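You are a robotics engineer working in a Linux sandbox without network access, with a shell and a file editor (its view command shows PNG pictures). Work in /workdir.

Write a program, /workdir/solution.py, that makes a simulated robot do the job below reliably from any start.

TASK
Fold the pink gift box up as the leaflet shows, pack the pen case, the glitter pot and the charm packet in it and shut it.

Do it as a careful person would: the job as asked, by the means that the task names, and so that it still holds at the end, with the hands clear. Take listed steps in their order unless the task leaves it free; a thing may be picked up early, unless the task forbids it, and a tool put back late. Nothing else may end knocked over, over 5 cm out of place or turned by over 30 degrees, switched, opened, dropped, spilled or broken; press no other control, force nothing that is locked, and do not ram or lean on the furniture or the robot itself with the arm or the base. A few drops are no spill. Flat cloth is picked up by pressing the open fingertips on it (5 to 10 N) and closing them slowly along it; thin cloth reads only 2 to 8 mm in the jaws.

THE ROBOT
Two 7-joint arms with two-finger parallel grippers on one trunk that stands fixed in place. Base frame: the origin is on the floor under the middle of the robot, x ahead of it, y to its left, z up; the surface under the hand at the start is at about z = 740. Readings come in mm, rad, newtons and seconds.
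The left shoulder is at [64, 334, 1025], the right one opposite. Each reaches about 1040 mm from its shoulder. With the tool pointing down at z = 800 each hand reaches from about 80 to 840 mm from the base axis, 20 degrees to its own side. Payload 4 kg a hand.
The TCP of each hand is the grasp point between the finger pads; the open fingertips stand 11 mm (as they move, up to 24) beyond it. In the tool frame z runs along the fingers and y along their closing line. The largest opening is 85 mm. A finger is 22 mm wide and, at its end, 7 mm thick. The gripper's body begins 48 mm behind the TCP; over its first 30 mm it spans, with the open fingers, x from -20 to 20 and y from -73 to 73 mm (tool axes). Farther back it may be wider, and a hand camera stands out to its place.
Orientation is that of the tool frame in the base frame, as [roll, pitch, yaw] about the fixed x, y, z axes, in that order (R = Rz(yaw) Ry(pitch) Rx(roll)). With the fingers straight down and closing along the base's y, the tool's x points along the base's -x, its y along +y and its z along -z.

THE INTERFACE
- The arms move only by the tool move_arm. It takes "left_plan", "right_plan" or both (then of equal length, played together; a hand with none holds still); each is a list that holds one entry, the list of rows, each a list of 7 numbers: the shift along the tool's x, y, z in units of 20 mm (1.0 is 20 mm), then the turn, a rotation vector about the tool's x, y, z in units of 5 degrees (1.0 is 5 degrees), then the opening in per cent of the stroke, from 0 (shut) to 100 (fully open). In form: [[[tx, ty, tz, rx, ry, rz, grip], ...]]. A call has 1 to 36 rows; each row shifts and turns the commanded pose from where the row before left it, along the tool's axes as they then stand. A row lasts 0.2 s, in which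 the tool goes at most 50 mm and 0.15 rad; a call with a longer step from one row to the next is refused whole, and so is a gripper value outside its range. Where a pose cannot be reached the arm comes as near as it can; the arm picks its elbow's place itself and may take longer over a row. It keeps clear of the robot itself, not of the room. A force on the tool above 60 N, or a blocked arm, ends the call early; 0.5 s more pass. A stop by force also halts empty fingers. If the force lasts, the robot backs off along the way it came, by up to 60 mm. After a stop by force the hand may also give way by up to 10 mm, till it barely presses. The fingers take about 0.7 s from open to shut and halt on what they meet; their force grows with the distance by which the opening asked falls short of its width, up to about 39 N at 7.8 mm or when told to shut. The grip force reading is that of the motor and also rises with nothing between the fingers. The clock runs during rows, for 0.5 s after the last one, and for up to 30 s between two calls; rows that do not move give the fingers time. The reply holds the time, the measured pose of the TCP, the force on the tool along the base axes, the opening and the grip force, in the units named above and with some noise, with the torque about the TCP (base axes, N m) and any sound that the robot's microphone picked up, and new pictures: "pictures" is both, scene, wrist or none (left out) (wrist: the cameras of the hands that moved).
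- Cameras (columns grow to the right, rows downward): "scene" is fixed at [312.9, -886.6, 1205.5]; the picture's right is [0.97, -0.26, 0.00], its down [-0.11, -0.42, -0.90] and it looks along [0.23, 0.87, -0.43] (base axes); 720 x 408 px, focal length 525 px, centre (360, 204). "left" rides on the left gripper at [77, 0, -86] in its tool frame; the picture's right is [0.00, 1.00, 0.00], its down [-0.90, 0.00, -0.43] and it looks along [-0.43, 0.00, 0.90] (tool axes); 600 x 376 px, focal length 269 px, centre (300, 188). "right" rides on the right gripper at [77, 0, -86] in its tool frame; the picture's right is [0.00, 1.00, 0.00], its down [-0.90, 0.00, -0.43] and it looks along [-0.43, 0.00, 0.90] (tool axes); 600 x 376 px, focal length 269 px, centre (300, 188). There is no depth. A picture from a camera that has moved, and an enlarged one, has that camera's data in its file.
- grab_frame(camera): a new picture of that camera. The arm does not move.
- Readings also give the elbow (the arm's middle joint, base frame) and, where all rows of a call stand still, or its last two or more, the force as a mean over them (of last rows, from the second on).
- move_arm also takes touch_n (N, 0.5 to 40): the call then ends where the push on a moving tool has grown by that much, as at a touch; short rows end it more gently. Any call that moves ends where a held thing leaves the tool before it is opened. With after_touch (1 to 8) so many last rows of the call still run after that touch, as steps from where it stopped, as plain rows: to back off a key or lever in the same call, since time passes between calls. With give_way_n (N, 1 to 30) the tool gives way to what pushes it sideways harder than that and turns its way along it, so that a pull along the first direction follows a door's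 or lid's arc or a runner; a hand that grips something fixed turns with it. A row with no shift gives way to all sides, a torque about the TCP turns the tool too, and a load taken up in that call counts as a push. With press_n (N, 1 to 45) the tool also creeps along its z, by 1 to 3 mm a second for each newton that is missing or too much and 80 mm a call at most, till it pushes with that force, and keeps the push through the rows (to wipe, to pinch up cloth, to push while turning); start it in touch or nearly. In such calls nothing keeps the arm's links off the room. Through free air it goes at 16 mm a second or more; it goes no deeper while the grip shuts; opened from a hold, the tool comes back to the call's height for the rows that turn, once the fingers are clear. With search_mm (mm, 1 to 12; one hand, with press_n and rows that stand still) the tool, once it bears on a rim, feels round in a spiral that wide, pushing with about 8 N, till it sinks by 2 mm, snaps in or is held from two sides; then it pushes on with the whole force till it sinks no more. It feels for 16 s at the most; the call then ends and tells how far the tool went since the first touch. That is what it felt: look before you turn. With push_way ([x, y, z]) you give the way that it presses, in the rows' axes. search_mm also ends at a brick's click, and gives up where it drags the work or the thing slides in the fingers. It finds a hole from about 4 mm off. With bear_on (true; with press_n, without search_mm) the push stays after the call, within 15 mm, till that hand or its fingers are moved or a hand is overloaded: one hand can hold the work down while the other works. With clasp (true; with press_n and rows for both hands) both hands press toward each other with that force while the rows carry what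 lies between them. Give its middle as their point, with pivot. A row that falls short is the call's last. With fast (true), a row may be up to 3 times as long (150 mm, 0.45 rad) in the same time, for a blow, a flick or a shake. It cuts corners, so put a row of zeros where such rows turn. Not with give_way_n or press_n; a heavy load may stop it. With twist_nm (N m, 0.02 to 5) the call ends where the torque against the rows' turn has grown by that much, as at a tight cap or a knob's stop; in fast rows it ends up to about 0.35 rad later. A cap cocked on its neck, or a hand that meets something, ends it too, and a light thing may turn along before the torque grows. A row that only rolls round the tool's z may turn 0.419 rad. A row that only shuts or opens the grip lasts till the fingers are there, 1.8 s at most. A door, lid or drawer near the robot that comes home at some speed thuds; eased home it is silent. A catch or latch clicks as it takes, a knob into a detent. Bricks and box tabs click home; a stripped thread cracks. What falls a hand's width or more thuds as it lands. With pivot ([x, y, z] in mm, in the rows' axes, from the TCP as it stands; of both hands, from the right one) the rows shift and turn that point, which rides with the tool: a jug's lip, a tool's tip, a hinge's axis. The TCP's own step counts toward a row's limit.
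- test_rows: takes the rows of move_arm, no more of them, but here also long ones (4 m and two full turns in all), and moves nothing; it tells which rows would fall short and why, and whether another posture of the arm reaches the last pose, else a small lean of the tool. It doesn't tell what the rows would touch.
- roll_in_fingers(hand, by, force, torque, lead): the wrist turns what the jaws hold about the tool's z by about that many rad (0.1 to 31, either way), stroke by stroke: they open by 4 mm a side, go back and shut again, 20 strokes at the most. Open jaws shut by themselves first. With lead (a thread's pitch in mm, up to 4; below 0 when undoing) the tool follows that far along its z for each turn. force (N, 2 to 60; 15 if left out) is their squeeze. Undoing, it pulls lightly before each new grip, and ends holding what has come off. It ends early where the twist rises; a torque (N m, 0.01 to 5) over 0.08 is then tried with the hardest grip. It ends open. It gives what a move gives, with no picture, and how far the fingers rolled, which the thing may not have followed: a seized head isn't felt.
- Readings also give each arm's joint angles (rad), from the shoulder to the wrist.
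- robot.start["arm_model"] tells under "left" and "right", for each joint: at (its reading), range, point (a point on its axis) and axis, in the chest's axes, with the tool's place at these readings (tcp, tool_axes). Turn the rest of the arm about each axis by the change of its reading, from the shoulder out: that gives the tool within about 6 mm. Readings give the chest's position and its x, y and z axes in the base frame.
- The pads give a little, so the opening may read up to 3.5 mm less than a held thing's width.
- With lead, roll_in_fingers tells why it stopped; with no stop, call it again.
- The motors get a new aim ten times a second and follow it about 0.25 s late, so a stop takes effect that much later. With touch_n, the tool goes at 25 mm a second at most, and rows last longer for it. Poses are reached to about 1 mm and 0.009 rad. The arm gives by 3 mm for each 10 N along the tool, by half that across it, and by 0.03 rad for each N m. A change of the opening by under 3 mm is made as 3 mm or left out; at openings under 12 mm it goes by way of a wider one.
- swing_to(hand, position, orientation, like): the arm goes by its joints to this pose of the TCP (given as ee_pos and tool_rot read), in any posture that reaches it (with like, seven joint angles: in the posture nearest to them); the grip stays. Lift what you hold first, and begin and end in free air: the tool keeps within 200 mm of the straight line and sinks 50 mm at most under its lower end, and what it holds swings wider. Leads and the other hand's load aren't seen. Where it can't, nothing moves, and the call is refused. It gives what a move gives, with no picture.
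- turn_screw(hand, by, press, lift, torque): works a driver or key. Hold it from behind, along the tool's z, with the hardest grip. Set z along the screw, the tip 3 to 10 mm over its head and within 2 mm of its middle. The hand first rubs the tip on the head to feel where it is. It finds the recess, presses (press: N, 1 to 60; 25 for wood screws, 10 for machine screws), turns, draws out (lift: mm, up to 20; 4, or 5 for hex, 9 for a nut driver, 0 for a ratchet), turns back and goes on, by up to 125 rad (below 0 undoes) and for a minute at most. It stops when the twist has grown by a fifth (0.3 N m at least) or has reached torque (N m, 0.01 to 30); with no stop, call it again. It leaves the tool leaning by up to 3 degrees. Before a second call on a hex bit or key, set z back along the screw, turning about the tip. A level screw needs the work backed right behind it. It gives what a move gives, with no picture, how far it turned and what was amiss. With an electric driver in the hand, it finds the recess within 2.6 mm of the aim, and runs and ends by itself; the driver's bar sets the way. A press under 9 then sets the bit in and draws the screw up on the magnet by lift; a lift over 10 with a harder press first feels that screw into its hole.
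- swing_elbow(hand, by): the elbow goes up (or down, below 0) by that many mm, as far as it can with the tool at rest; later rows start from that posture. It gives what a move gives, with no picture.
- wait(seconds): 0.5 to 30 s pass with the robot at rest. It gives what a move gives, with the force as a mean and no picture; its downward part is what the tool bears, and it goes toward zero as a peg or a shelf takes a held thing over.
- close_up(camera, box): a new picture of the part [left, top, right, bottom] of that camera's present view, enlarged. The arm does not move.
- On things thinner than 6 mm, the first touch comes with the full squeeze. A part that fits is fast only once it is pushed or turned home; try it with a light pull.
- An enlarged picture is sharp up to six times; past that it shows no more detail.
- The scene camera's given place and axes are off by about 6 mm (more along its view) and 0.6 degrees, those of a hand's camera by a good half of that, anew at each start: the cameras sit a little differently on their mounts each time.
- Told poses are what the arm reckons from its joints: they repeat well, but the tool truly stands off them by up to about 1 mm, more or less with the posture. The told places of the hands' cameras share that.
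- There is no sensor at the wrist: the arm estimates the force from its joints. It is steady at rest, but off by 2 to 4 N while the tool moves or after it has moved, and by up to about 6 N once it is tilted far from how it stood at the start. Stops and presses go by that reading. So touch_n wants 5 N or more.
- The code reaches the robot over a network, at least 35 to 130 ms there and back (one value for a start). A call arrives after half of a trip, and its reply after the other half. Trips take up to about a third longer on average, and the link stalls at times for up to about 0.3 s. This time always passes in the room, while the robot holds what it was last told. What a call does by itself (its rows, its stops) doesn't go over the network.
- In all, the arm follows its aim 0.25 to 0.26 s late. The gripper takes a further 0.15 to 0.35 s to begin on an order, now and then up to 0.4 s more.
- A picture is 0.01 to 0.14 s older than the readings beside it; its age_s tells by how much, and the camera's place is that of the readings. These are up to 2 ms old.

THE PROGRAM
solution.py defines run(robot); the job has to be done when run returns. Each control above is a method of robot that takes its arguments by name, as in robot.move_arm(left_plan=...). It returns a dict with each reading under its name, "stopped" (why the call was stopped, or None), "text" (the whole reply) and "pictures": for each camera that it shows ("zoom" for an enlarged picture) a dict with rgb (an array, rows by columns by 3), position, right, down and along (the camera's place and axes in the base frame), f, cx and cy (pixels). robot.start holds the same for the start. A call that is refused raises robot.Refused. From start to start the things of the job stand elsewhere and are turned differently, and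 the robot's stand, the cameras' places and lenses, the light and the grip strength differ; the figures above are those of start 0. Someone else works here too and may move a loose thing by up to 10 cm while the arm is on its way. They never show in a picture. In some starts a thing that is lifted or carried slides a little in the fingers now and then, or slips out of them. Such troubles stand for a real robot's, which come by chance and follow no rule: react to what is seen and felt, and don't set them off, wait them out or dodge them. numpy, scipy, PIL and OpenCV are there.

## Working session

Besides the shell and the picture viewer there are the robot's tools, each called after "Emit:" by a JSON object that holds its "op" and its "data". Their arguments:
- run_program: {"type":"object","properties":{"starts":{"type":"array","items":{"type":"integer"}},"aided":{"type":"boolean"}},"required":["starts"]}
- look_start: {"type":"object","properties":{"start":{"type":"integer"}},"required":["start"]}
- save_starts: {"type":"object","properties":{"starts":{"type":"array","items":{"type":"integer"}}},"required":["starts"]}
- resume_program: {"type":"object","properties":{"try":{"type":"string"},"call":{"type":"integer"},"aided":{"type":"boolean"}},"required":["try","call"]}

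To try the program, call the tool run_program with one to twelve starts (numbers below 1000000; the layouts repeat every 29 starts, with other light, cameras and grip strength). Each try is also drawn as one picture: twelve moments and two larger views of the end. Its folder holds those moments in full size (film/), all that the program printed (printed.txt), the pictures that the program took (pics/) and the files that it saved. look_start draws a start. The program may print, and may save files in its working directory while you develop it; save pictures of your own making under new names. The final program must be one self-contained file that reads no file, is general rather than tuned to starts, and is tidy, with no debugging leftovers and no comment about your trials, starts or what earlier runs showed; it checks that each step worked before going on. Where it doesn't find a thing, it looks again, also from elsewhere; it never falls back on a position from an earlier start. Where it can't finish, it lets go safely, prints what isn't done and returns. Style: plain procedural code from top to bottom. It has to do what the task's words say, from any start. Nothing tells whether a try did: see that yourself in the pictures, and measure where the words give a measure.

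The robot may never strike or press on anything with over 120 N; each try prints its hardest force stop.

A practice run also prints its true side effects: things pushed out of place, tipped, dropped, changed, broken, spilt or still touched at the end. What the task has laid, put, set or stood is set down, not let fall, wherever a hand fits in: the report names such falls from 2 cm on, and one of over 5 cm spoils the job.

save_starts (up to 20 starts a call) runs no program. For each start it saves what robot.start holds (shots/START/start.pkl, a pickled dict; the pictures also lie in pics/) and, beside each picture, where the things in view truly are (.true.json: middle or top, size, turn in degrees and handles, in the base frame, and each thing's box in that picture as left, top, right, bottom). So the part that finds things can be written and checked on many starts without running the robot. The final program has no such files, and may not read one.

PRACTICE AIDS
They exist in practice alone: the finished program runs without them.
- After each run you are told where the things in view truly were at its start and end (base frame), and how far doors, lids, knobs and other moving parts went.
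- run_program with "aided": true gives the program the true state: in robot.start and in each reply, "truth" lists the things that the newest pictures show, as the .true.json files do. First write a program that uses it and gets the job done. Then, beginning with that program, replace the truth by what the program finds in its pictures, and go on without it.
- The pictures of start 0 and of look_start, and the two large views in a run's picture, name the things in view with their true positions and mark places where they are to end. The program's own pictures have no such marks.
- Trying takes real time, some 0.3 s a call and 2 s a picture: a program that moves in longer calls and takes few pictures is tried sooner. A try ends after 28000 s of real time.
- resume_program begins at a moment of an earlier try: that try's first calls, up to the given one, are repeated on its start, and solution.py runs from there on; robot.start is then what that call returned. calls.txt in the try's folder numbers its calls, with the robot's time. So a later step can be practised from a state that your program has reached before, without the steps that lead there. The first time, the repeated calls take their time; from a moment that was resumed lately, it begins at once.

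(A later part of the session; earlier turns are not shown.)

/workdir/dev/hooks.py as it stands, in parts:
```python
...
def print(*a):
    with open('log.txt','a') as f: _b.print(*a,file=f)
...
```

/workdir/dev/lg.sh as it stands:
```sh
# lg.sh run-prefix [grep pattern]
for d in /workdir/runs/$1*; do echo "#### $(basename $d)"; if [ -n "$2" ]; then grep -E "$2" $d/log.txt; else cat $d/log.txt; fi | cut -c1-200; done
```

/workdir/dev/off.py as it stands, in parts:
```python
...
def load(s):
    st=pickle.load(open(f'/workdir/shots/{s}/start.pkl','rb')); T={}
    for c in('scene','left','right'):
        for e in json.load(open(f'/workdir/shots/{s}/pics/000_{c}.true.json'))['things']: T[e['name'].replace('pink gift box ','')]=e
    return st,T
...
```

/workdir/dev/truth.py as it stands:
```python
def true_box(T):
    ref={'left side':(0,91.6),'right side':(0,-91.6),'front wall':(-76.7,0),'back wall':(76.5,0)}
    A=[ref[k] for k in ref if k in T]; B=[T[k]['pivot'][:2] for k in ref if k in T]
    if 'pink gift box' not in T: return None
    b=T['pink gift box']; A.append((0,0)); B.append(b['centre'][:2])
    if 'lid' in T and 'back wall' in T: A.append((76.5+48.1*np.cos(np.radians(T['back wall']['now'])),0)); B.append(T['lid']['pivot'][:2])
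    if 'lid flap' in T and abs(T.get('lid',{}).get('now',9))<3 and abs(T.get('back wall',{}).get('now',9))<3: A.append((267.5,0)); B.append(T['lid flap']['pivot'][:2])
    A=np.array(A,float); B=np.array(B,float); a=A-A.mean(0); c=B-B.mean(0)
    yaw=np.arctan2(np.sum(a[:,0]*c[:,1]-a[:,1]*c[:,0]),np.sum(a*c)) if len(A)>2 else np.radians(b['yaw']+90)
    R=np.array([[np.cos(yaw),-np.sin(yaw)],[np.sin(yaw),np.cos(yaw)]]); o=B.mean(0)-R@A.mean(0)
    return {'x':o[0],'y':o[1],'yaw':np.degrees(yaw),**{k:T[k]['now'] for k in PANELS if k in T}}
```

View /workdir/pics/a.png

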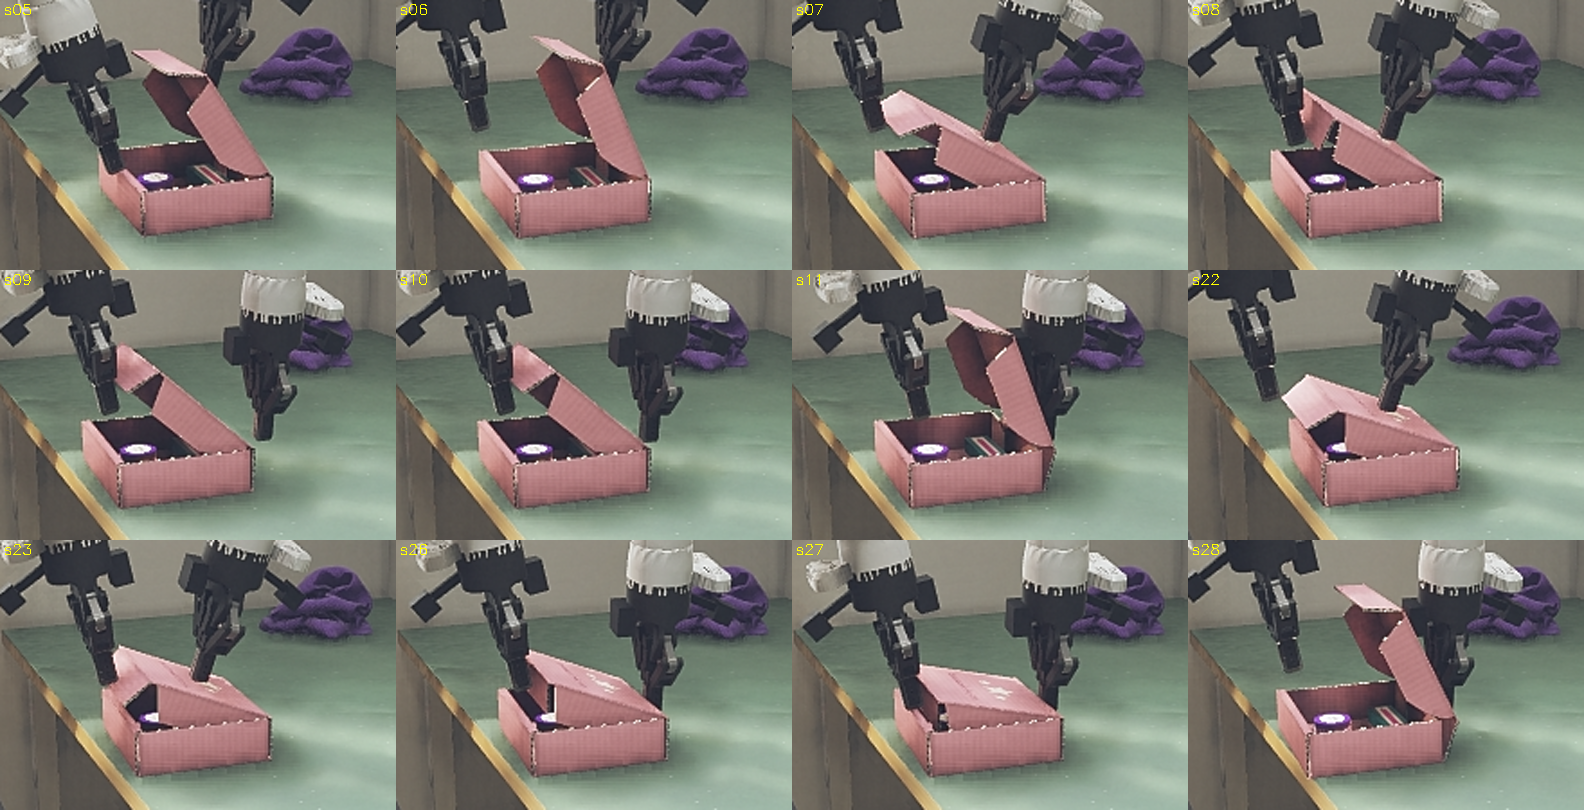

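```bash
cd /workdir && for s in 0 6 2 9; do bash dev/lg.sh 043_start$s | grep -v "^   s[0-9]" | awk '/== fold the front/{p=1} /== crease one/{p=0} p||/####/' | head -24; done; bash dev/lg.sh 043_start9 | grep -v "^   s[0-9]" | head -70
```

```text
#### 043_start0
== fold the front wall []
  v13 t=282 n=1 ok (448,-148,0.1) err [0.9 1.2 0.1]
   bite -> 9.5
   raise_front done t=303 {'LFE': 101.4, 'FW': 74.0, 'WT': 67.0, 'LS': 87.8, 'IW': 15.5, 'LBE': 98.5, 'RFE': 97.6, 'RS': 88.7, 'RBE': 92.3}
fold the front wall: the front wall is not in the fingers
  v14 t=329 n=2 ok (450,-148,-0.8) err [ 1.2  1.1 -0.1] FW=0/13 WT=86/156 IW=86/12 LFE=99/124 RFE=105/124
  v15 t=345 n=1 ok (450,-148,-0.7) err [0.9 1.2 0.2] IW=83/12
   bite -> 27.0
   raise_front done t=370 {'FW': 20.7, 'WT': 93.1, 'IW': 5.7}
fold the front wall: the front wall is not in the fingers
  v16 t=395 n=2 ok (451,-149,-0.8) err [ 1.4  0.6 -0. ] FW=20/20 WT=94/94 IW=87/7 LFE=101/102 RS=90/86 RFE=104/98
  v17 t=412 n=1 ok (450,-148,-0.7) err [0.1 0.9 0.2] FW=18/20 WT=88/94
   bite -> 27.0
   raise_front done t=438 {'RS': 85.7}
fold the front wall: the front wall is not in the fingers
  v18 t=463 n=2 ok (450,-149,-0.8) err [ 1.3  0.7 -0. ]
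Not done: could not fold the front wall
#### 043_start6
== fold the front wall []
  v13 t=294 n=1 ok (550,39,1.6) err [ 0.2 -0.3  0.1] LBE=99/95
   bite -> 13.3
   raise_front done t=316 {'LFE': 100.7, 'IW': 15.5, 'WT': 67.4, 'FW': 72.0, 'LS': 88.3, 'RS': 87.3, 'RBE': 93.1, 'RFE': 95.7, 'LBE': 94.6}
   roll_inner_wall done t=332 {'IW': 52.8, 'WT': 115.4, 'FW': -0.1, 'RS': 83.8, 'RFE': 92.4}
   press_tabs done t=352 {'LFE': 104.7, 'IW': 40.4, 'WT': 127.4, 'FW': 8.0, 'LS': 92.0, 'RFE': 100.9}
   press_tabs done t=372 {'LFE': 94.4, 'IW': 26.7, 'WT': 87.9, 'FW': 11.9}
   press_tabs done t=392 {}
  v14 t=408 n=2 ok (540,40,3.2) err [-0.1 -0.7  0.2] FW=17/12 WT=97/86 IW=0/26 LS=95/92 LFE=99/94 RS=88/84
fold the front wall: not right yet
  v15 t=425 n=1 ok (540,40,3.1) err [-0.2 -0.7  0.1] FW=14/12
   bite -> 27.0
   raise_front done t=451 {'RFE': 95.9}
fold the front wall: a move ended early: stopped in row 3 (right hand): the held thing left the tool; the commanded pose is now the measured one
  v16 t=482 n=2 ok (528,48,11.7) err [ 0.9 -0.7  0.3] FW=6/12 WT=58/88 IW=94/27 LFE=100/101
  v17 t=500 n=1 ok (528,48,11.5) err [ 0.8 -0.7 -0. ] FW=19/12 WT=66/88
   bite -> 27.0
   raise_front done t=526 {'LFE': 100.6}
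   roll_inner_wall done t=541 {'IW': 53.5, 'WT': 120.9, 'FW': -0.1, 'RS': 80.4}
   press_tabs done t=561 {'IW': 27.9, 'WT': 88.0, 'FW': 11.6, 'RFE': 99.7}
   press_tabs done t=581 {}
   press_tabs done t=600 {}
  v18 t=616 n=2 ok (509,53,19.0) err [ 0.2 -0.8 -0. ] FW=0/12 WT=102/84 IW=0/27 LBE=96/93
#### 043_start2
== fold the front wall []
  v13 t=295 n=1 ok (494,-167,-0.0) err [ -4.2  -3.7 -16.3]
   bite -> 13.8
   raise_front done t=318 {'RFE': 96.0, 'IW': 16.4, 'WT': 67.1, 'LBE': 93.1, 'RS': 88.6, 'FW': 72.4, 'LS': 88.5, 'LFE': 95.1, 'RBE': 93.1}
   roll_inner_wall done t=333 {'RFE': 89.6, 'IW': 110.4, 'WT': 69.7, 'RS': 91.7, 'FW': 90.0, 'LS': 91.6, 'LFE': 89.6}
   TEXT heard: click, click
   press_tabs done t=350 {'IW': 97.0, 'WT': 83.5}
  v14 t=363 n=2 ok (495,-168,-0.1) err [ -4.   -3.9 -16.4] FW=90/90 WT=88/82 IW=90/97 LS=95/92 LFE=99/90 RS=96/92 RFE=101/90
== draw the box nearer [415, -166]
  v15 t=386 n=2 ok (416,-167,-0.1) err [-14.6  -5.5 -14.1]
#### 043_start9
== fold the front wall []
  v15 t=317 n=1 ok (500,115,0.7) err [ 0.2 -0.3  0.3]
   bite -> 10.6
   raise_front done t=339 {'RFE': 99.6, 'LBE': 92.7, 'RS': 91.8, 'LS': 87.8, 'WT': 58.5, 'IW': 17.3, 'FW': 79.3, 'RBE': 63.0, 'LFE': 96.2}
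   roll_inner_wall done t=354 {'RFE': 89.6, 'LS': 90.5, 'WT': 70.6, 'IW': 109.6, 'FW': 90.0, 'LFE': 89.6}
   press_tabs done t=374 {'WT': 78.9, 'IW': 101.6}
   TEXT heard: click, click
   press_tabs done t=392 {'WT': 93.8, 'IW': 86.7}
  v16 t=407 n=2 ok (500,115,0.8) err [0.4 0.1 0.2] FW=90/89 WT=88/92 IW=90/87 LS=95/90 LFE=98/90 RFE=102/90
== draw the box nearer [402, 99]
  v17 t=431 n=2 ok (403,99,-0.1) err [-12.9  -1.3  -1.8] FW=93/89
#### 043_start9
  v1 t=44 n=4 ok (451,99,35.7) err [ 0.8 -0.3  0.1]
   mount [-0.51, 0.04, 9.31, -0.08, -0.02, 0.02] [-0.48, -0.36, 5.5, 0.24, 0.01, -0.02]
   table_edge -> 295.2
  v2 pen case (420,347,18) err -1.1 -1.4 0.4 z=749 tilt=0
  v3 glitter pot (418,-194,0) err 0.7 -1.4 4.0 z=750 tilt=0
  v4 charm packet (542,-188,12) err 0.3 1.1 1.0 z=749 tilt=0
   clear_lane -> 99.3
== set the blank square [490, 99]
  v5 t=52 n=2 ok (452,100,35.7) err [1.3 0.3 0.2]
  v6 t=79 n=2 ok (489,99,-0.3) err [  8.4  -0.1 -23.8]
== fold the right side and its ears [-1]
  v7 t=96 n=1 ok (489,99,-0.2) err [  8.   -0.1 -23.8]
   bite -> 12.8
  v8 t=138 n=1 ok (490,101,-0.2) err [  8.1  -0.1 -23.6] RS=92/96 RFE=-43/-44 RBE=-43/-44
fold the right side and its ears: a move ended early: stopped in row 12 (left hand): the force on the tool passed its limit at 60 N (the readings are from after the stop); the commanded pose is now th
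  v9 t=172 n=2 ok (499,116,0.3) err [ 0.  -0.4  0.2] RS=96/92 RFE=91/100 RBE=62/63
  v10 t=190 n=1 ok (499,116,0.3) err [ 0.  -0.9  0.3]
  v11 t=199 n=2 ok (498,117,0.3) err [-0.1 -0.4  0.3] RFE=97/100
== fold the left side and its ears [1]
  v12 t=216 n=1 ok (498,117,0.2) err [-0.2 -0.1  0.2]
   bite -> 9.7
  v13 t=258 n=1 ok (499,117,0.3) err [-0.2 -0.1  0.2] LS=92/96 LFE=-44/-44 LBE=-42/-45 RFE=100/100
  v14 t=301 n=2 ok (500,116,0.6) err [0.3 0.2 0.2] LS=92/88 LFE=98/96 LBE=95/93
== fold the front wall []
  v15 t=317 n=1 ok (500,115,0.7) err [ 0.2 -0.3  0.3]
   bite -> 10.6
   raise_front done t=339 {'RFE': 99.6, 'LBE': 92.7, 'RS': 91.8, 'LS': 87.8, 'WT': 58.5, 'IW': 17.3, 'FW': 79.3, 'RBE': 63.0, 'LFE': 96.2}
   roll_inner_wall done t=354 {'RFE': 89.6, 'LS': 90.5, 'WT': 70.6, 'IW': 109.6, 'FW': 90.0, 'LFE': 89.6}
   press_tabs done t=374 {'WT': 78.9, 'IW': 101.6}
   TEXT heard: click, click
   press_tabs done t=392 {'WT': 93.8, 'IW': 86.7}
  v16 t=407 n=2 ok (500,115,0.8) err [0.4 0.1 0.2] FW=90/89 WT=88/92 IW=90/87 LS=95/90 LFE=98/90 RFE=102/90
== draw the box nearer [402, 99]
  v17 t=431 n=2 ok (403,99,-0.1) err [-12.9  -1.3  -1.8] FW=93/89
== crease one wing of the lid [-1, 0]
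  v18 t=449 n=1 ok (404,98,-0.0) err [ 1.4 -1.2  0.3] FW=97/89
   bite -> 17.3
  v19 t=491 n=1 ok (405,99,0.5) err [ 1.2 -1.2  0.3] RLW=90/93
  v20 t=500 n=2 ok (403,99,0.5) err [ 0.8 -0.7  0.1] RLW=99/93
== crease the other wing and the flap [1, 1]
  v21 t=517 n=1 ok (404,100,0.5) err [ 0.8 -0.2  0.1] RBE=65/63
   bite -> 13.3
  v22 t=559 n=1 ok (404,100,0.6) err [ 1.  -0.2  0.2] FW=99/89 LLW=90/92
   bite -> 15.9
  v23 t=605 n=1 ok (403,98,1.3) err [ 1.2 -0.7  0.2] LF=56/52
  v24 t=613 n=2 ok (402,97,1.4) err [ 1.  -1.7  0.5] LLW=97/92
== lift the lid []
  v25 t=631 n=1 ok (402,96,1.5) err [ 1.3 -1.   0.2]
lift the lid: a move ended early: stopped in row 1 (left hand): the force on the tool passed its limit at 60 N (the readings are from after the stop); the commanded pose is now the measured one
  v26 t=676 n=2 ok (393,97,-2.9) err [-1.3 -0.4 -0.1] WT=88/81 IW=90/98 BW=18/0 lid=0/25 LF=64/51 LLW=101/92 RS=94/89 RBE=62/63 RLW=103/90
  v27 t=692 n=1 ok (396,96,-3.2) err [ 1.4 -1.6 -0.4] LF=69/51 LLW=103/92
  v28 t=733 n=2 ok (392,98,-6.3) err [ 1.6 -0.7  0. ] FW=96/90 RLW=102/87
== stand the back wall up []
  v29 t=755 n=1 ok (391,99,-6.2) err [ 0.6 -0.1  0.1]
  v30 t=804 n=2 ok (392,99,-6.2) err [ 1.7 -0.8  0. ] BW=24/-2 lid=0/35 LF=69/44 RBE=65/63
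stand the back wall up: not right yet
  v31 t=826 n=1 ok (392,99,-6.3) err [ 2.2 -0.3 -0. ]
  v32 t=875 n=2 ok (393,98,-6.1) err [ 1.6 -0.7  0.2] FW=92/90 LLW=106/92
stand the back wall up: not right yet
  v33 t=898 n=1 ok (394,99,-6.1) err [ 2.5 -0.1  0.1] BW=27/-1 LF=72/43
  v34 t=945 n=2 ok (393,98,-6.1) err [ 2.1 -0.7 -0. ] RBE=67/63
stand the back wall up: not right yet
Not done: could not stand the back wall up
```

```bash
cd /workdir && head -c 1500 runs/043_start9/calls.txt; echo; grep -n "stop" runs/043_start9/calls.txt | cut -c1-300; cat runs/043_start9/printed.txt | head; cat dev/dry.py; ls runs/043_start9/film runs/043_start9/pics | head -40
```

```text
1 5.5 s move_arm
2 17.7 s swing_to
3 19.3 s move_arm
4 33.1 s swing_to
5 33.2 s grab_frame
6 33.3 s grab_frame
7 38.7 s swing_to
8 43.8 s swing_to
9 43.9 s grab_frame
10 44.0 s grab_frame
11 49.5 s swing_to
12 52.4 s swing_to
13 52.7 s grab_frame
14 52.9 s grab_frame
15 54.7 s move_arm
16 57.1 s move_arm
17 58.9 s move_arm
18 64.5 s move_arm
19 66.3 s move_arm
20 67.7 s move_arm
21 68.9 s move_arm
22 73.4 s swing_to
23 78.7 s swing_to
24 78.7 s grab_frame
25 78.9 s grab_frame
26 81.5 s swing_to
27 87.3 s move_arm
28 89.3 s move_arm
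29 90.8 s move_arm
30 92.2 s move_arm
31 93.4 s move_arm
32 95.6 s swing_to
33 95.7 s grab_frame
34 97.5 s swing_to
35 98.6 s move_arm
36 101.7 s move_arm
37 104.1 s move_arm
38 105.5 s move_arm
39 106.7 s move_arm
40 109.9 s move_arm
41 111.9 s move_arm
42 116.1 s move_arm
43 118.9 s move_arm
44 131.5 s wait
45 135.1 s move_arm
46 136.2 s move_arm
47 137.7 s swing_to
48 137.8 s grab_frame
49 139.9 s swing_to
50 141.5 s move_arm
51 145.3 s move_arm
52 152.9 s wait
53 155.4 s move_arm
54 158.4 s move_arm
55 161.2 s move_arm
56 162.6 s move_arm
57 164.0 s move_arm
58 165.0 s move_arm
59 165.8 s move_arm
60 167.7 s move_arm
61 168.7 s move_arm
62 170.3 s swing_to
63 172.3 s swing_to
64 172.4 s grab_frame
65 172.5 s grab_frame
66 175.4 s swing_to
67 181.2 s move_arm
68 183.2 s move_arm
69 184.9 s move_arm
70 186.2 s move_arm
71 187.4 s move_arm
72 189.5 s swing_to
73 189.6 s grab_frame
74 192.2 s swing_to
75 194.5 s swing_to
76 195.9 s move_arm
77 197.
# dry run: checks reach (wrist distance) and wrist roll for every commanded pose
import sys,pickle,json,numpy as np,traceback,inspect
src=''.join(open(f'/workdir/src/p{i}.py').read() for i in range(1,10) if __import__('os').path.exists(f'/workdir/src/p{i}.py'))
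def dry(x0,y0,yaw,its,edge,tag):
    G={}; exec(src,G); st=pickle.load(open('/workdir/shots/12/start.pkl','rb'))
    Rot=G['Rotation']; worst={}; Q={1:np.array(st['left_joint angles']),-1:np.array(st['right_joint angles'])}
    lim=np.array(st['arm_model']['left']['range'])
    def where():
        n=[f.function for f in inspect.stack()[2:] if f.filename=='<string>' and f.function not in('move','move_hands','travel','rise','<listcomp>','attempt','run','<lambda>')]
        return '/'.join(n[::-1])
    def cloud(w):
        P=[]
        def bx(x,y,z): P.extend(np.stack(np.meshgrid(*[np.linspace(a,b,max(2,int((b-a)/9)+1)) for a,b in(x,y,z)]),-1).reshape(-1,3))
        bx((-11,11),(-12.6-w/2,12.6+w/2),(0,42)); bx((-18,18),(-35-w/3,35+w/3),(62,75)); bx((-18,18),(-61-w/7,61+w/7),(80,105)); bx((-53,-30),(-20,20),(105,143)); bx((65,95),(-22,22),(105,135))
        for z in range(110,340,12):
            for a in range(0,360,20): P.append(np.array([np.cos(np.radians(a)),np.sin(np.radians(a)),0])*(38 if z<190 else 48)+[0,0,z])
        return np.array(P)*[1,1,-1]+[0,0,24]
    CL={}; from scipy.spatial import cKDTree
    def check(h,p,R,w):
        if np.linalg.norm(P[1][0]-P[-1][0])<330:
            c=[P[k][0]+CL.setdefault(round(P[k][2]),None if round(P[k][2]) in CL else cloud(P[k][2]))@P[k][1].T for k in(1,-1)]
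            g=cKDTree(c[0]).query(c[1],distance_upper_bound=30)[0].min()
            if g<18: worst[(w,h,'gap')]=max(worst.get((w,h,'gap'),-1e9),-round(g))
        d=p-310*R[:,2]-np.array([64,h*334,1025]); r=np.linalg.norm(d)
        az=np.degrees(np.arctan2(R[1,0],R[0,0])-np.arctan2(-d[1],-d[0])); az=abs((az+180)%360-180)
        for k,bad,val in(('far',r>722,r),('near',r<280,-r),('roll',az<22,-az)):
            if bad and not w.startswith('survey/go_to_look'): worst[(w,h,k)]=max(worst.get((w,h,k),-1e9),round(val))
    class R:
        start=st; Refused=KeyError; pose={h:G['measured'].__call__ for h in ()}
        def reply(s):
            r={'text':'heard: click','stopped':None,'t':0}
            for h,n in G['NAME'].items():
                p,A,w=P[h]; r[n+'_ee_pos']=p; r[n+'_tool_rot']=Rot.from_matrix(A).as_euler('xyz'); r[n+'_gripper_width']=s.width or w or 5
                r[n+'_contact_force']=[0,0,max(0,767-p[2])*2]
            return r
        width=0
        def move_arm(s,pictures=None,**k):
            w=where()
            for h,n in G['NAME'].items():
                for row in k.get(n+'_plan',[[]])[0]:
                    assert np.linalg.norm(row[:3])<=2.5 and np.linalg.norm(row[3:6])*5<8.59 and 0<=row[6]<=100,row
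                    json.dumps(row); p,A,_=P[h]; P[h]=(p+A@row[:3]*20,A@Rot.from_rotvec(np.array(row[3:6])*5,degrees=True).as_matrix(),row[6]*.85); check(h,*P[h][:2],w)
            C[0]+=1; return s.reply()
        def swing_to(s,hand,position,orientation,like):
            h=1 if hand=='left' else -1; P[h]=(np.array(position),Rot.from_euler('xyz',orientation).as_matrix(),P[h][2]); check(h,*P[h][:2],where()+'~'); C[0]+=1; return s.reply()
        def wait(s,seconds): return s.reply()
    C=[0]; rob=R()
    P={h:(np.array(st[n+'_ee_pos']),Rot.from_euler('xyz',st[n+'_tool_rot']).as_matrix(),85) for h,n in G['NAME'].items()}
    G['box'].update(x=x0,y=y0,yaw=yaw)
    G.update(take_views=lambda hs:[0]*len(hs),make_view=lambda *a:0,scan_box=lambda *a:0,locate_box=lambda v:True,scan_creases=lambda *a:0,fit_box=lambda *a,**k:True,table_edge=lambda v:edge)
    def spot(name,near,reach,views):
        if reach<200: rob.width=2*G['ITEMS'][name][1][:,1].max(); return dict(near)
        return dict(near) if name in G['items'] else dict(zip(('x','y','yaw'),its[name]))
    G['spot_item']=spot; real=G['posture']; G['posture']=lambda h,p: (np.zeros(7),0) if inspect.stack()[1].function=='travel' else real(h,p)
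    G['run'](rob); print(tag,(x0,y0,yaw),'calls',C[0],{f'{w}:{h}:{k}':abs(v) for (w,h,k),v in worst.items()})
if __name__=='__main__':
    for s in map(int,sys.argv[1:]):
        T={e['name']:e for c in('scene','left','right') for e in json.load(open(f'/workdir/shots/{s}/pics/000_{c}.true.json'))['things']}
        b=T['pink gift box']; x0,y0=b['centre'][:2]
        dry(x0,y0,b['yaw']+90,{n:(*T[n]['centre'][:2],T[n]['yaw']+(90 if n=='pen case' else 0)) for n in('pen case','glitter pot','charm packet')},x0-(254 if x0>560 else 240),s)
runs/043_start9/film:
00_0s.png
01_50s.png
02_93s.png
03_140s.png
04_203s.png
05_282s.png
06_392s.png
07_552s.png
08_762s.png
09_816s.png
10_887s.png
11_948s.png

runs/043_start9/pics:
000_left.json
000_left.png
000_right.json
000_right.png
000_scene.json
000_scene.png
008_left.json
008_left.png
009_right.json
009_right.png
014_left.json
014_left.png
015_right.json
015_right.png
019_left.json
019_left.png
020_right.json
020_right.png
034_left.json
034_left.png
035_right.json
035_right.png
045_right.json
045_right.png
065_right.json
```

```bash
cd /workdir && awk '$2>610 && $2<680' runs/043_start9/calls.txt | tr '\n' ';'; echo; python3 - <<'E'
import cv2,glob
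print(sorted(glob.glob('runs/043_start9/pics/*.png'))[10:70])
E
for s in 3 5; do bash dev/lg.sh 043_start$s | awk '/== lift the lid/{p=1} p||/####/' | grep -v "^   s[2-9][0-9]" | head -60; done
```

```text
260 610.8 s move_arm;261 612.6 s swing_to;262 612.7 s grab_frame;263 612.8 s grab_frame;264 618.7 s swing_to;265 624.6 s move_arm;266 626.6 s move_arm;267 627.8 s move_arm;268 629.1 s move_arm;269 630.4 s move_arm;270 631.4 s swing_to;271 631.5 s grab_frame;272 633.5 s move_arm;273 638.4 s swing_to;274 640.2 s move_arm;275 642.8 s move_arm;276 649.5 s move_arm;277 656.1 s wait;278 658.0 s move_arm;279 659.1 s move_arm;280 660.4 s move_arm;281 661.4 s move_arm;282 662.1 s move_arm;283 663.0 s move_arm;284 664.0 s move_arm;285 665.7 s swing_to;286 667.2 s move_arm;287 675.5 s swing_to;288 675.6 s grab_frame;289 675.8 s grab_frame;290 679.7 s swing_to;
['runs/043_start9/pics/035_right.png', 'runs/043_start9/pics/045_right.png', 'runs/043_start9/pics/065_right.png', 'runs/043_start9/pics/085_left.png', 'runs/043_start9/pics/086_right.png', 'runs/043_start9/pics/095_right.png', 'runs/043_start9/pics/102_left.png', 'runs/043_start9/pics/103_right.png', 'runs/043_start9/pics/113_left.png', 'runs/043_start9/pics/130_left.png', 'runs/043_start9/pics/148_left.png', 'runs/043_start9/pics/149_right.png', 'runs/043_start9/pics/158_right.png', 'runs/043_start9/pics/208_left.png', 'runs/043_start9/pics/209_right.png', 'runs/043_start9/pics/221_left.png', 'runs/043_start9/pics/222_right.png', 'runs/043_start9/pics/231_right.png', 'runs/043_start9/pics/250_right.png', 'runs/043_start9/pics/255_left.png', 'runs/043_start9/pics/256_right.png', 'runs/043_start9/pics/264_left.png', 'runs/043_start9/pics/282_left.png', 'runs/043_start9/pics/300_left.png', 'runs/043_start9/pics/306_left.png',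 'runs/043_start9/pics/307_right.png', 'runs/043_start9/pics/315_right.png', 'runs/043_start9/pics/333_left.png', 'runs/043_start9/pics/334_right.png', 'runs/043_start9/pics/343_right.png', 'runs/043_start9/pics/358_left.png', 'runs/043_start9/pics/359_right.png', 'runs/043_start9/pics/367_left.png', 'runs/043_start9/pics/371_scene.png', 'runs/043_start9/pics/373_scene.png', 'runs/043_start9/pics/381_left.png', 'runs/043_start9/pics/382_right.png', 'runs/043_start9/pics/391_left.png', 'runs/043_start9/pics/394_scene.png', 'runs/043_start9/pics/396_scene.png', 'runs/043_start9/pics/404_left.png', 'runs/043_start9/pics/405_right.png', 'runs/043_start9/pics/414_left.png', 'runs/043_start9/pics/417_scene.png', 'runs/043_start9/pics/419_scene.png', 'runs/043_start9/pics/427_left.png', 'runs/043_start9/pics/428_right.png']
#### 043_start3
== lift the lid []
  v23 t=576 n=1 ok (375,-69,-1.1) err [ 2.8 -0.3  0.1]
  v24 t=628 n=2 ok (375,-69,-0.9) err [ 2.3 -0.2  0.1] BW=26/27 LLW=95/90
== stand the back wall up []
  v25 t=651 n=1 ok (374,-68,-1.0) err [ 1.9  0.5 -0.3] WT=82/79
   s1 push_lid_up:5 t=660 -2.0 -1.0 0 {'LLW': 89.9, 'BW': 26.8, 'LF': 50.5, 'WT': 79.1, 'RLW': 94.1, 'IW': 99.9} F [-0.  2. 22.] [ 0. -1. -0.]
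   s2 push_lid_up:6 t=667 -2.0 -1.0 0 {'BW': 90.6, 'lid': 10.4} F [-2.  3. 21.] [ 1. -1.  1.]
  v26 t=699 n=2 ok (375,-69,-0.9) err [ 2.  -0.3 -0.1] BW=44/43
== pack the pen case ['pen case']
  v27 pen case (471,240,14) err 1.2 -0.6 0.4 z=749 tilt=0
   gripped pen case 29.1 lean 0
  v28 t=721 n=1 ok (375,-69,-0.9) err [ 2.1 -0.3 -0.1]
  v29 t=732 n=2 ok (373,-68,-0.9) err [ 0.8  0.4 -0.2] WT=79/79 LLW=91/90
  v30 pen case (418,-69,-91) err -0.0 1.3 -0.2 z=752 tilt=0
== pack the glitter pot ['glitter pot']
  v31 glitter pot (359,-301,0) err 0.2 0.9 5.0 z=750 tilt=0
   gripped glitter pot 43.5 lean 0
  v32 t=759 n=1 ok (375,-69,-0.7) err [1.9 0.1 0.1]
  v33 t=771 n=2 ok (373,-69,-0.8) err [ 0.7  0.2 -0. ]
  v34 glitter pot (351,-29,-1) err -1.9 0.7 5.3 z=753 tilt=0
== pack the charm packet ['charm packet']
  v35 charm packet (427,-293,-8) err -0.5 1.0 0.2 z=749 tilt=0
   gripped charm packet 49.3 lean 0
  v36 t=786 n=1 ok (374,-69,-0.6) err [ 1.8 -0.   0.2]
  v37 t=797 n=2 ok (373,-69,-0.9) err [ 0.6  0.1 -0.1] LBE=98/92
  v38 charm packet (352,-101,-1) err -1.2 0.4 0.0 z=752 tilt=0
== set the box square [374, -70]
== shut the lid []
shut the lid: the left arm has no way there: it found no way there; nothing moved
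  v39 t=807 n=2 ok (375,-69,-0.9) err [ 1.9 -0.1 -0.1] WT=76/79 LLW=95/90
  v40 t=829 n=1 ok (374,-69,-1.1) err [ 1.7 -0.4 -0.3]
   s3 push_lid_up:5 t=838 -1.0 0.0 0 {'BW': 43.4, 'lid': 0.3} F [-1.  1. 23.] [ 0. -2.  0.]
   s4 push_lid_up:6 t=842 -1.0 0.0 0 {'BW': 85.1, 'lid': 5.2} F [-1.  2. 23.] [ 1. -2.  0.]
   s5 shut_lid:8 t=844 -1.0 0.0 0 {'BW': 90.6, 'lid': 30.7} F [-1.  2. 23.] [ 1. -3.  2.]
   s6 shut_lid:10 t=849 -22.0 1.0 -1 {'lid': 20.6} F [0. 2. 0.] [ 0. -2.  1.]
   s7 shut_lid:11 t=852 -81.0 4.0 -3 {'BW': 75.2} F [1. 2. 0.] [-1. -2.  2.]
   s8 shut_lid:12 t=854 -81.0 4.0 -3 {} F [-2.  1.  0.] [-1. -2.  1.]
   s9 shut_lid:13 t=857 -83.0 4.0 -3 {'BW': 61.2, 'lid': 15.1} F [-2.  1.  0.] [-0. -1.  1.]
   s10 shut_lid:15 t=859 -83.0 4.0 -3 {'BW': 65.6} F [-2.  1.  0.] [ 1. -1.  1.]
   s11 shut_lid:16 t=863 -83.0 4.0 -3 {} F [-1.  1.  0.] [ 1. -1.  1.]
   s12 shut_lid:17 t=864 -83.0 4.0 -3 {} F [1. 0. 1.] [ 1. -1.  1.]
   s13 shut_lid:18 t=868 -83.0 4.0 -3 {} F [-1.  2. -1.] [ 1. -1.  1.]
   s14 shut_lid:19 t=870 -83.0 4.0 -3 {} F [ 0.  1. -0.] [ 1. -1.  1.]
   s15 shut_lid:20 t=873 -83.0 4.0 -3 {} F [-0.  1.  1.] [ 1. -1.  1.]
   s16 shut_lid:22 t=884 -83.0 4.0 -3 {} F [1. 2. 2.] [ 1. -1.  1.]
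   s17 shut_lid:23 t=888 -83.0 4.0 -3 {'lid': 11.5} F [0. 2. 2.] [ 1. -1.  0.]
  v41 t=905 n=2 BAD (374,-69,-1.1) err [83.5 -5.4  3.3] BW=80/45 lid=6/12
  v42 t=905 n=2 ok (293,-64,-4.4) err [ 1.8 -0.  -0. ] FW=94/90 BW=45/45 lid=12/12
shut the lid: not right yet
  v43 t=928 n=1 ok (293,-64,-4.6) err [ 2.4  0.2 -0.3] LF=53/51
   s18 push_lid_up:5 t=937 -2.0 -0.0 1 {'BW': 45.2} F [-1.  3. 25.] [ 0. -2.  0.]
   s19 push_lid_up:6 t=941 -2.0 -0.0 1 {'BW': 76.7, 'lid': 16.6} F [-1.  3. 25.] [ 0. -2.  0.]
  v44 t=1002 n=2 BAD (293,-64,-4.6) err [61.3 -6.1  3. ] IW=90/100 BW=80/46 lid=0/15 LF=90/54
  v45 t=1002 n=2 ok (227,-57,-7.7) err [-5.2  0.8 -0.1] BW=55/46 LF=61/54 LLW=101/90
shut the lid: not right yet
Not done: could not shut the lid
#### 043_start5
== lift the lid []
  v23 t=568 n=1 ok (417,46,0.7) err [ 2.4 -0.3 -0.2]
  v24 t=620 n=2 ok (415,47,0.4) err [ 0.3 -0.1 -0.2] WT=82/78 BW=23/24
== stand the back wall up []
  v25 t=644 n=1 ok (414,47,0.5) err [-0.5  0.2 -0.2] LF=55/52
   s1 push_lid_up:5 t=653 0.0 -0.0 1 {'LLW': 93.4, 'BW': 24.2, 'RLW': 90.1, 'LF': 52.5, 'WT': 78.5, 'IW': 100.5} F [-1. -0.  0.] [ 1.  0. 24.]
   s2 push_lid_up:6 t=661 0.0 -0.0 1 {'BW': 90.6, 'lid': 11.3} F [-0.  1.  2.] [-1. -1. 24.]
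  v26 t=693 n=2 ok (414,47,0.4) err [-0.2 -0.2 -0.3] BW=43/43
== pack the pen case ['pen case']
  v27 pen case (439,345,27) err 0.3 -0.8 -0.2 z=749 tilt=0
   gripped pen case 29.5 lean 0
  v28 t=718 n=1 ok (414,45,0.3) err [-0.2 -1.6 -0.4]
  v29 t=728 n=2 ok (414,46,0.5) err [-0.5 -0.3 -0.2] WT=77/78
  v30 pen case (459,47,-90) err 0.3 0.6 -0.7 z=752 tilt=0
== pack the glitter pot ['glitter pot']
  v31 glitter pot (320,-187,0) err -0.4 0.7 1.0 z=750 tilt=0
   gripped glitter pot 43.5 lean 0
  v32 t=756 n=1 ok (414,47,0.7) err [-0.1  0.2  0. ] LF=58/53
  v33 t=768 n=2 ok (414,47,0.4) err [-0.4  0.2 -0.2]
  v34 glitter pot NONE
  v35 glitter pot (390,84,1) err -1.1 -1.1 0.7 z=753 tilt=0
== pack the charm packet ['charm packet']
  v36 charm packet (452,-181,-24) err -1.6 0.7 -0.4 z=749 tilt=0
   gripped charm packet 49.6 lean 0
  v37 t=794 n=1 ok (415,47,0.5) err [ 0.4  0.3 -0.2] RBE=99/92
  v38 t=805 n=2 ok (415,47,0.4) err [ 0.3 -0.  -0.3] WT=74/78
  v39 charm packet (394,14,0) err -1.3 0.2 0.3 z=752 tilt=0
== set the box square [413, 47]
== shut the lid []
  v40 t=828 n=1 ok (414,47,0.6) err [-0.1  0.3 -0. ]
   s3 push_lid_up:5 t=836 -0.0 -0.0 0 {'BW': 43.0, 'lid': 0.2} F [ 1. -1.  1.] [-1. -0. 23.]
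   s4 push_lid_up:6 t=840 -0.0 -0.0 0 {'BW': 85.1, 'lid': 5.3} F [-1.  1.  0.] [-1. -1. 22.]
   s5 shut_lid:8 t=843 -0.0 -0.0 0 {'BW': 90.6, 'lid': 32.0} F [0. 1. 1.] [-1. -1. 23.]
   s6 shut_lid:10 t=846 -20.0 0.0 0 {'lid': 22.1} F [0. 1. 0.] [ 1. -1. -0.]
   s7 shut_lid:11 t=850 -21.0 0.0 0 {'lid': 57.4} F [ 1. -1.  4.] [ 1. -1.  0.]
   s8 shut_lid:12 t=852 -21.0 0.0 0 {'LF': 101.1} F [ 2. -1.  6.] [-4. -1.  2.]
   s9 shut_lid:13 t=855 -35.0 -1.0 0 {'BW': -0.1, 'lid': 95.5, 'LF': 89.9} F [-1.  4. 14.] [-1. -1.  1.]
   s10 shut_lid:15 t=857 -36.0 0.0 -1 {'lid': 99.0} F [ 4.  3. 11.] [-1. -1.  1.]
   s11 shut_lid:16 t=860 -37.0 0.0 -1 {} F [ 3.  2. 11.] [-1. -0.  2.]
   s12 shut_lid:17 t=862 -37.0 1.0 -2 {} F [ 3.  2. 12.] [1. 0. 2.]
   s13 shut_lid:18 t=866 -37.0 1.0 -2 {} F [ 3.  2. 12.] [0. 0. 0.]
   s14 shut_lid:19 t=868 -37.0 1.0 -2 {} F [ 3.  2. 12.] [1. 1. 2.]
   s15 shut_lid:20 t=870 -38.0 1.0 -2 {} F [ 3.  2. 12.] [1. 1. 3.]
   s16 shut_lid:22 t=882 -38.0 1.0 -2 {'LF': 86.6} F [ 2.  2. 12.] [ 1.  1. -1.]
   s17 shut_lid:23 t=886 -38.0 1.0 -2 {'BW': 19.8, 'lid': 57.5, 'LF': 55.5} F [-0.  1. -0.] [ 1.  1. -1.]
  v41 t=903 n=2 ok (377,48,-0.9) err [ 0.7 -0.6 -0.3] IW=90/101 BW=20/19 lid=56/56 LF=90/56 RLW=97/90
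shut the lid: not right yet
  v42 t=926 n=1 ok (377,48,-0.8) err [ 0.5 -0.1 -0.2]
   s18 push_lid_up:5 t=934 -3.0 -29.0 -20 {'BW': 14.8, 'lid': 67.3} F [0. 1. 2.] [ 3. -1. 22.]
   s19 push_lid_up:6 t=941 -3.0 -29.0 -21 {'lid': 73.5} F [-0.  0.  0.] [ 2. -2. 22.]
  v43 t=1003 n=2 BAD (377,48,-0.8) err [48.3 21.6 15.5] BW=80/20 lid=18/67 LBE=98/101 RBE=99/101 RLW=98/93
  v44 t=1003 n=2 ok (328,26,-16.7) err [-0.6 -0.1 -0.4] WT=71/79 BW=19/20 lid=68/67 LF=55/56
shut the lid: not right yet
  v45 t=1028 n=1 ok (327,26,-16.7) err [-1.2 -0.5 -0.2] RBE=102/101
  v46 t=1107 n=2 BAD (327,26,-16.7) err [52.1 65.1 44.5] BW=90/18 LF=90/44
  v47 t=1107 n=2 ok (275,-39,-61.4) err [ 0.1  0.2 -0.2] BW=17/18 LF=42/44 LLW=95/93 RLW=95/93
shut the lid: not right yet
Not done: could not shut the lid
```

```bash
cd /workdir && cat dev/mk.sh dev/ed.py && python3 - <<'E'
import pickle,numpy as np
st=pickle.load(open('shots/12/start.pkl','rb'))
print(np.degrees(st['arm_model']['left']['range']).round())
E
awk '$2>795 && $2<830' runs/043_start2/calls.txt | tr '\n' ';'; echo;  bash dev/lg.sh 043_start2 | grep -B8 -A2 "== shut"; awk '$2>255 && $2<285' runs/043_start0/calls.txt | tr '\n' ';'; bash dev/lg.sh 043_start0 | grep -B2 -A2 "== fold the front";  awk '$2>270 && $2<296' runs/043_start6/calls.txt | tr '\n' ';'; bash dev/lg.sh 043_start6 | grep -B2 -A2 "== fold the front"; cat runs/039_start12/printed.txt | cut -c1-220 | tail -22
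```

```text
cd /workdir; cat src/p[1-9].py > final.py
if [ "$1" = final ]; then cp final.py solution.py; else cat final.py dev/truth.py dev/hooks.py $@ > solution.py; fi
python3 -c "import ast;ast.parse(open('solution.py').read())"
def sub(f,a,b):
    s=open(f).read(); assert s.count(a)==1,(f,a,s.count(a)); open(f,'w').write(s.replace(a,b))
def block(f,start,end,new):
    s=open(f).read(); a=s.index(start); b=s.index(end,a+1) if end else len(s); open(f,'w').write(s[:a]+new+s[b:])
p1,p2,p3,p4,p5=[f'/workdir/src/p{i}.py' for i in range(1,6)]
[[-175.  175.]
 [-126.  126.]
 [-175.  175.]
 [   2.  145.]
 [-175.  175.]
 [-117.  117.]
 [-175.  175.]]
332 795.6 s move_arm;333 795.7 s grab_frame;334 797.2 s move_arm;335 797.3 s grab_frame;336 797.4 s grab_frame;337 809.4 s swing_to;338 813.4 s move_arm;339 815.4 s move_arm;340 816.5 s move_arm;341 817.7 s move_arm;342 818.9 s move_arm;343 820.2 s move_arm;344 824.0 s swing_to;345 824.1 s grab_frame;
  v34 glitter pot (392,-126,-1) err -1.0 0.8 1.6 z=753 tilt=0
== pack the charm packet ['charm packet']
  v35 charm packet (539,-403,2) err 0.6 0.3 0.3 z=749 tilt=0
   gripped charm packet 49.1 lean 0
  v36 t=786 n=1 ok (416,-165,-1.3) err [ 0.7 -0.1 -0.1]
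  v37 t=797 n=2 ok (415,-164,-1.2) err [ 0.3  0.1 -0. ] WT=76/80
  v38 charm packet (392,-197,-2) err -0.2 0.3 -0.5 z=752 tilt=0
== set the box square [415, -166]
== shut the lid []
  v39 t=824 n=1 ok (415,-165,-1.4) err [ 1.1 -0.1 -0.2]
   s3 push_lid_up:5 t=832 -1.0 -0.0 0 {'BW': 42.2, 'lid': 0.1} F [ 2.  0. 22.] [ 1. -1.  1.]
94 256.0 s wait;95 258.4 s move_arm;96 259.5 s move_arm;97 261.6 s swing_to;98 263.0 s move_arm;99 264.3 s move_arm;100 266.5 s swing_to;101 266.6 s grab_frame;102 266.6 s grab_frame;103 268.9 s swing_to;104 274.7 s move_arm;105 276.7 s move_arm;106 278.1 s move_arm;107 279.4 s move_arm;108 280.6 s move_arm;109 281.7 s swing_to;110 281.7 s grab_frame;  v11 t=225 n=1 ok (445,-143,-1.1) err [1.  0.4 0.2] LS=92/96 LFE=-43/-44 LBE=-43/-44
  v12 t=266 n=2 ok (448,-148,0.0) err [0.8 1.  0.1] LS=92/88 LFE=98/102 LBE=99/98 RFE=103/98
== fold the front wall []
  v13 t=282 n=1 ok (448,-148,0.1) err [0.9 1.2 0.1]
   bite -> 9.5
96 270.7 s move_arm;97 272.6 s swing_to;98 274.1 s move_arm;99 275.5 s move_arm;100 277.3 s swing_to;101 277.4 s grab_frame;102 277.5 s grab_frame;103 280.5 s swing_to;104 286.3 s move_arm;105 288.3 s move_arm;106 289.6 s move_arm;107 291.0 s move_arm;108 292.2 s move_arm;109 294.1 s swing_to;110 294.2 s grab_frame;  v11 t=236 n=1 ok (546,43,-0.0) err [ 1.  -1.2  0.4] LS=94/96 LFE=-45/-44 LBE=-45/-44 RFE=101/96
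  v12 t=277 n=2 ok (550,38,1.6) err [-0.  -0.5  0.1] LS=92/88 LFE=98/101 LBE=98/98
== fold the front wall []
  v13 t=294 n=1 ok (550,39,1.6) err [ 0.2 -0.3  0.1] LBE=99/95
   bite -> 13.3
start: (373, -48, 741, -93, 0) {'lid flap': 55.9, 'wall top': 93.7, 'inner wall': 85.5, 'front wall': 89.4, 'left side': 90.5, 'left back ear': 92.6, 'right lid wing': 90.1, 'right side': 90.5, 'left lid wing': 88.2, 'ba
   hold [ 0.7 -0.6 20. ] [ 0.3 -3.9 10.6]
hold: (373, -48, 741, -93, 0) {'right back ear': 91.7} lF=[ 3 -1 19] e=11 rF=[-1 -1  0] e=0 
top: (373, -48, 742, -93, 0) {'lid': 5.4, 'back wall': 85.3} lF=[ 2  0 19] e=11 rF=[0 0 1] e=0 
140: (373, -48, 741, -93, 0) {'lid': 48.7, 'back wall': 90.6} lF=[ 2  0 19] e=11 rF=[ 1 -1  2] e=1 
B off: (371, -48, 741, -93, 0) {} lF=[ 0  0 -1] e=1 rF=[ 1 -1  2] e=1 
158: (370, -47, 741, -93, 0) {'lid': 65.5} lF=[ 0  0 -1] e=0 rF=[1 0 2] e=1 
taken: (376, -47, 741, -93, 0) {'lid': 67.7, 'lid flap': 61.4, 'right front ear': 89.6} lF=[-1  1  1] e=1 rF=[ 1 -1  1] e=1 
A off: (376, -47, 741, -93, 0) {} lF=[-1  1  1] e=1 rF=[ 1 -1  1] e=1 
A back: (372, -47, 741, -93, 0) {'lid flap': 68.7} lF=[-1  1  1] e=1 rF=[ 2 -1  2] e=1 
flap 240: (372, -47, 741, -93, 0) {'lid flap': 82.7, 'back wall': 89.0} lF=[-4  1  2] e=1 rF=[ 3 -1  2] e=1 
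flap 258: (371, -47, 741, -93, 0) {'lid flap': 96.9, 'back wall': 86.3, 'lid': 71.1} lF=[-3  1  1] e=1 rF=[ 4 -1  2] e=2 
flap 276: (371, -47, 741, -93, 0) {'lid flap': 111.8, 'back wall': 84.8, 'right back ear': 89.4, 'left back ear': 89.7, 'lid': 72.7} lF=[-3  0  0] e=1 rF=[ 4 -1  1] e=2 
167: (371, -47, 741, -93, 0) {'lid flap': 107.2, 'back wall': 86.0, 'lid': 80.1} lF=[-2  2  3] e=1 rF=[ 3 -1  1] e=1 
B off: (369, -47, 741, -93, 0) {'lid flap': 91.8} lF=[-1  0 -2] e=1 rF=[ 1 -1  1] e=0 
down 58: (369, -47, 741, -93, 0) {'back wall': 87.1, 'lid flap': 89.4, 'lid': 89.4} lF=[2 0 1] e=1 rF=[ 1 -1  1] e=0 
down 50: (369, -47, 741, -93, 0) {'lid flap': 86.8, 'lid': 92.8} lF=[3 1 0] e=1 rF=[ 1 -1  1] e=0 
down 44: (369, -47, 741, -93, 0) {'lid flap': 84.6, 'lid': 95.1} lF=[3 0 1] e=1 rF=[ 1 -1  1] e=0 
rel: (369, -47, 741, -93, 0) {} lF=[ 1  1 -2] e=1 rF=[ 1 -1  1] e=0 
rel: (369, -47, 741, -93, 0) {} lF=[ 1  0 -2] e=1 rF=[ 0 -1  0] e=0 
later: (369, -47, 741, -93, 0) {} lF=[ 1  1 -2] e=1 rF=[0 0 0] e=0 
```

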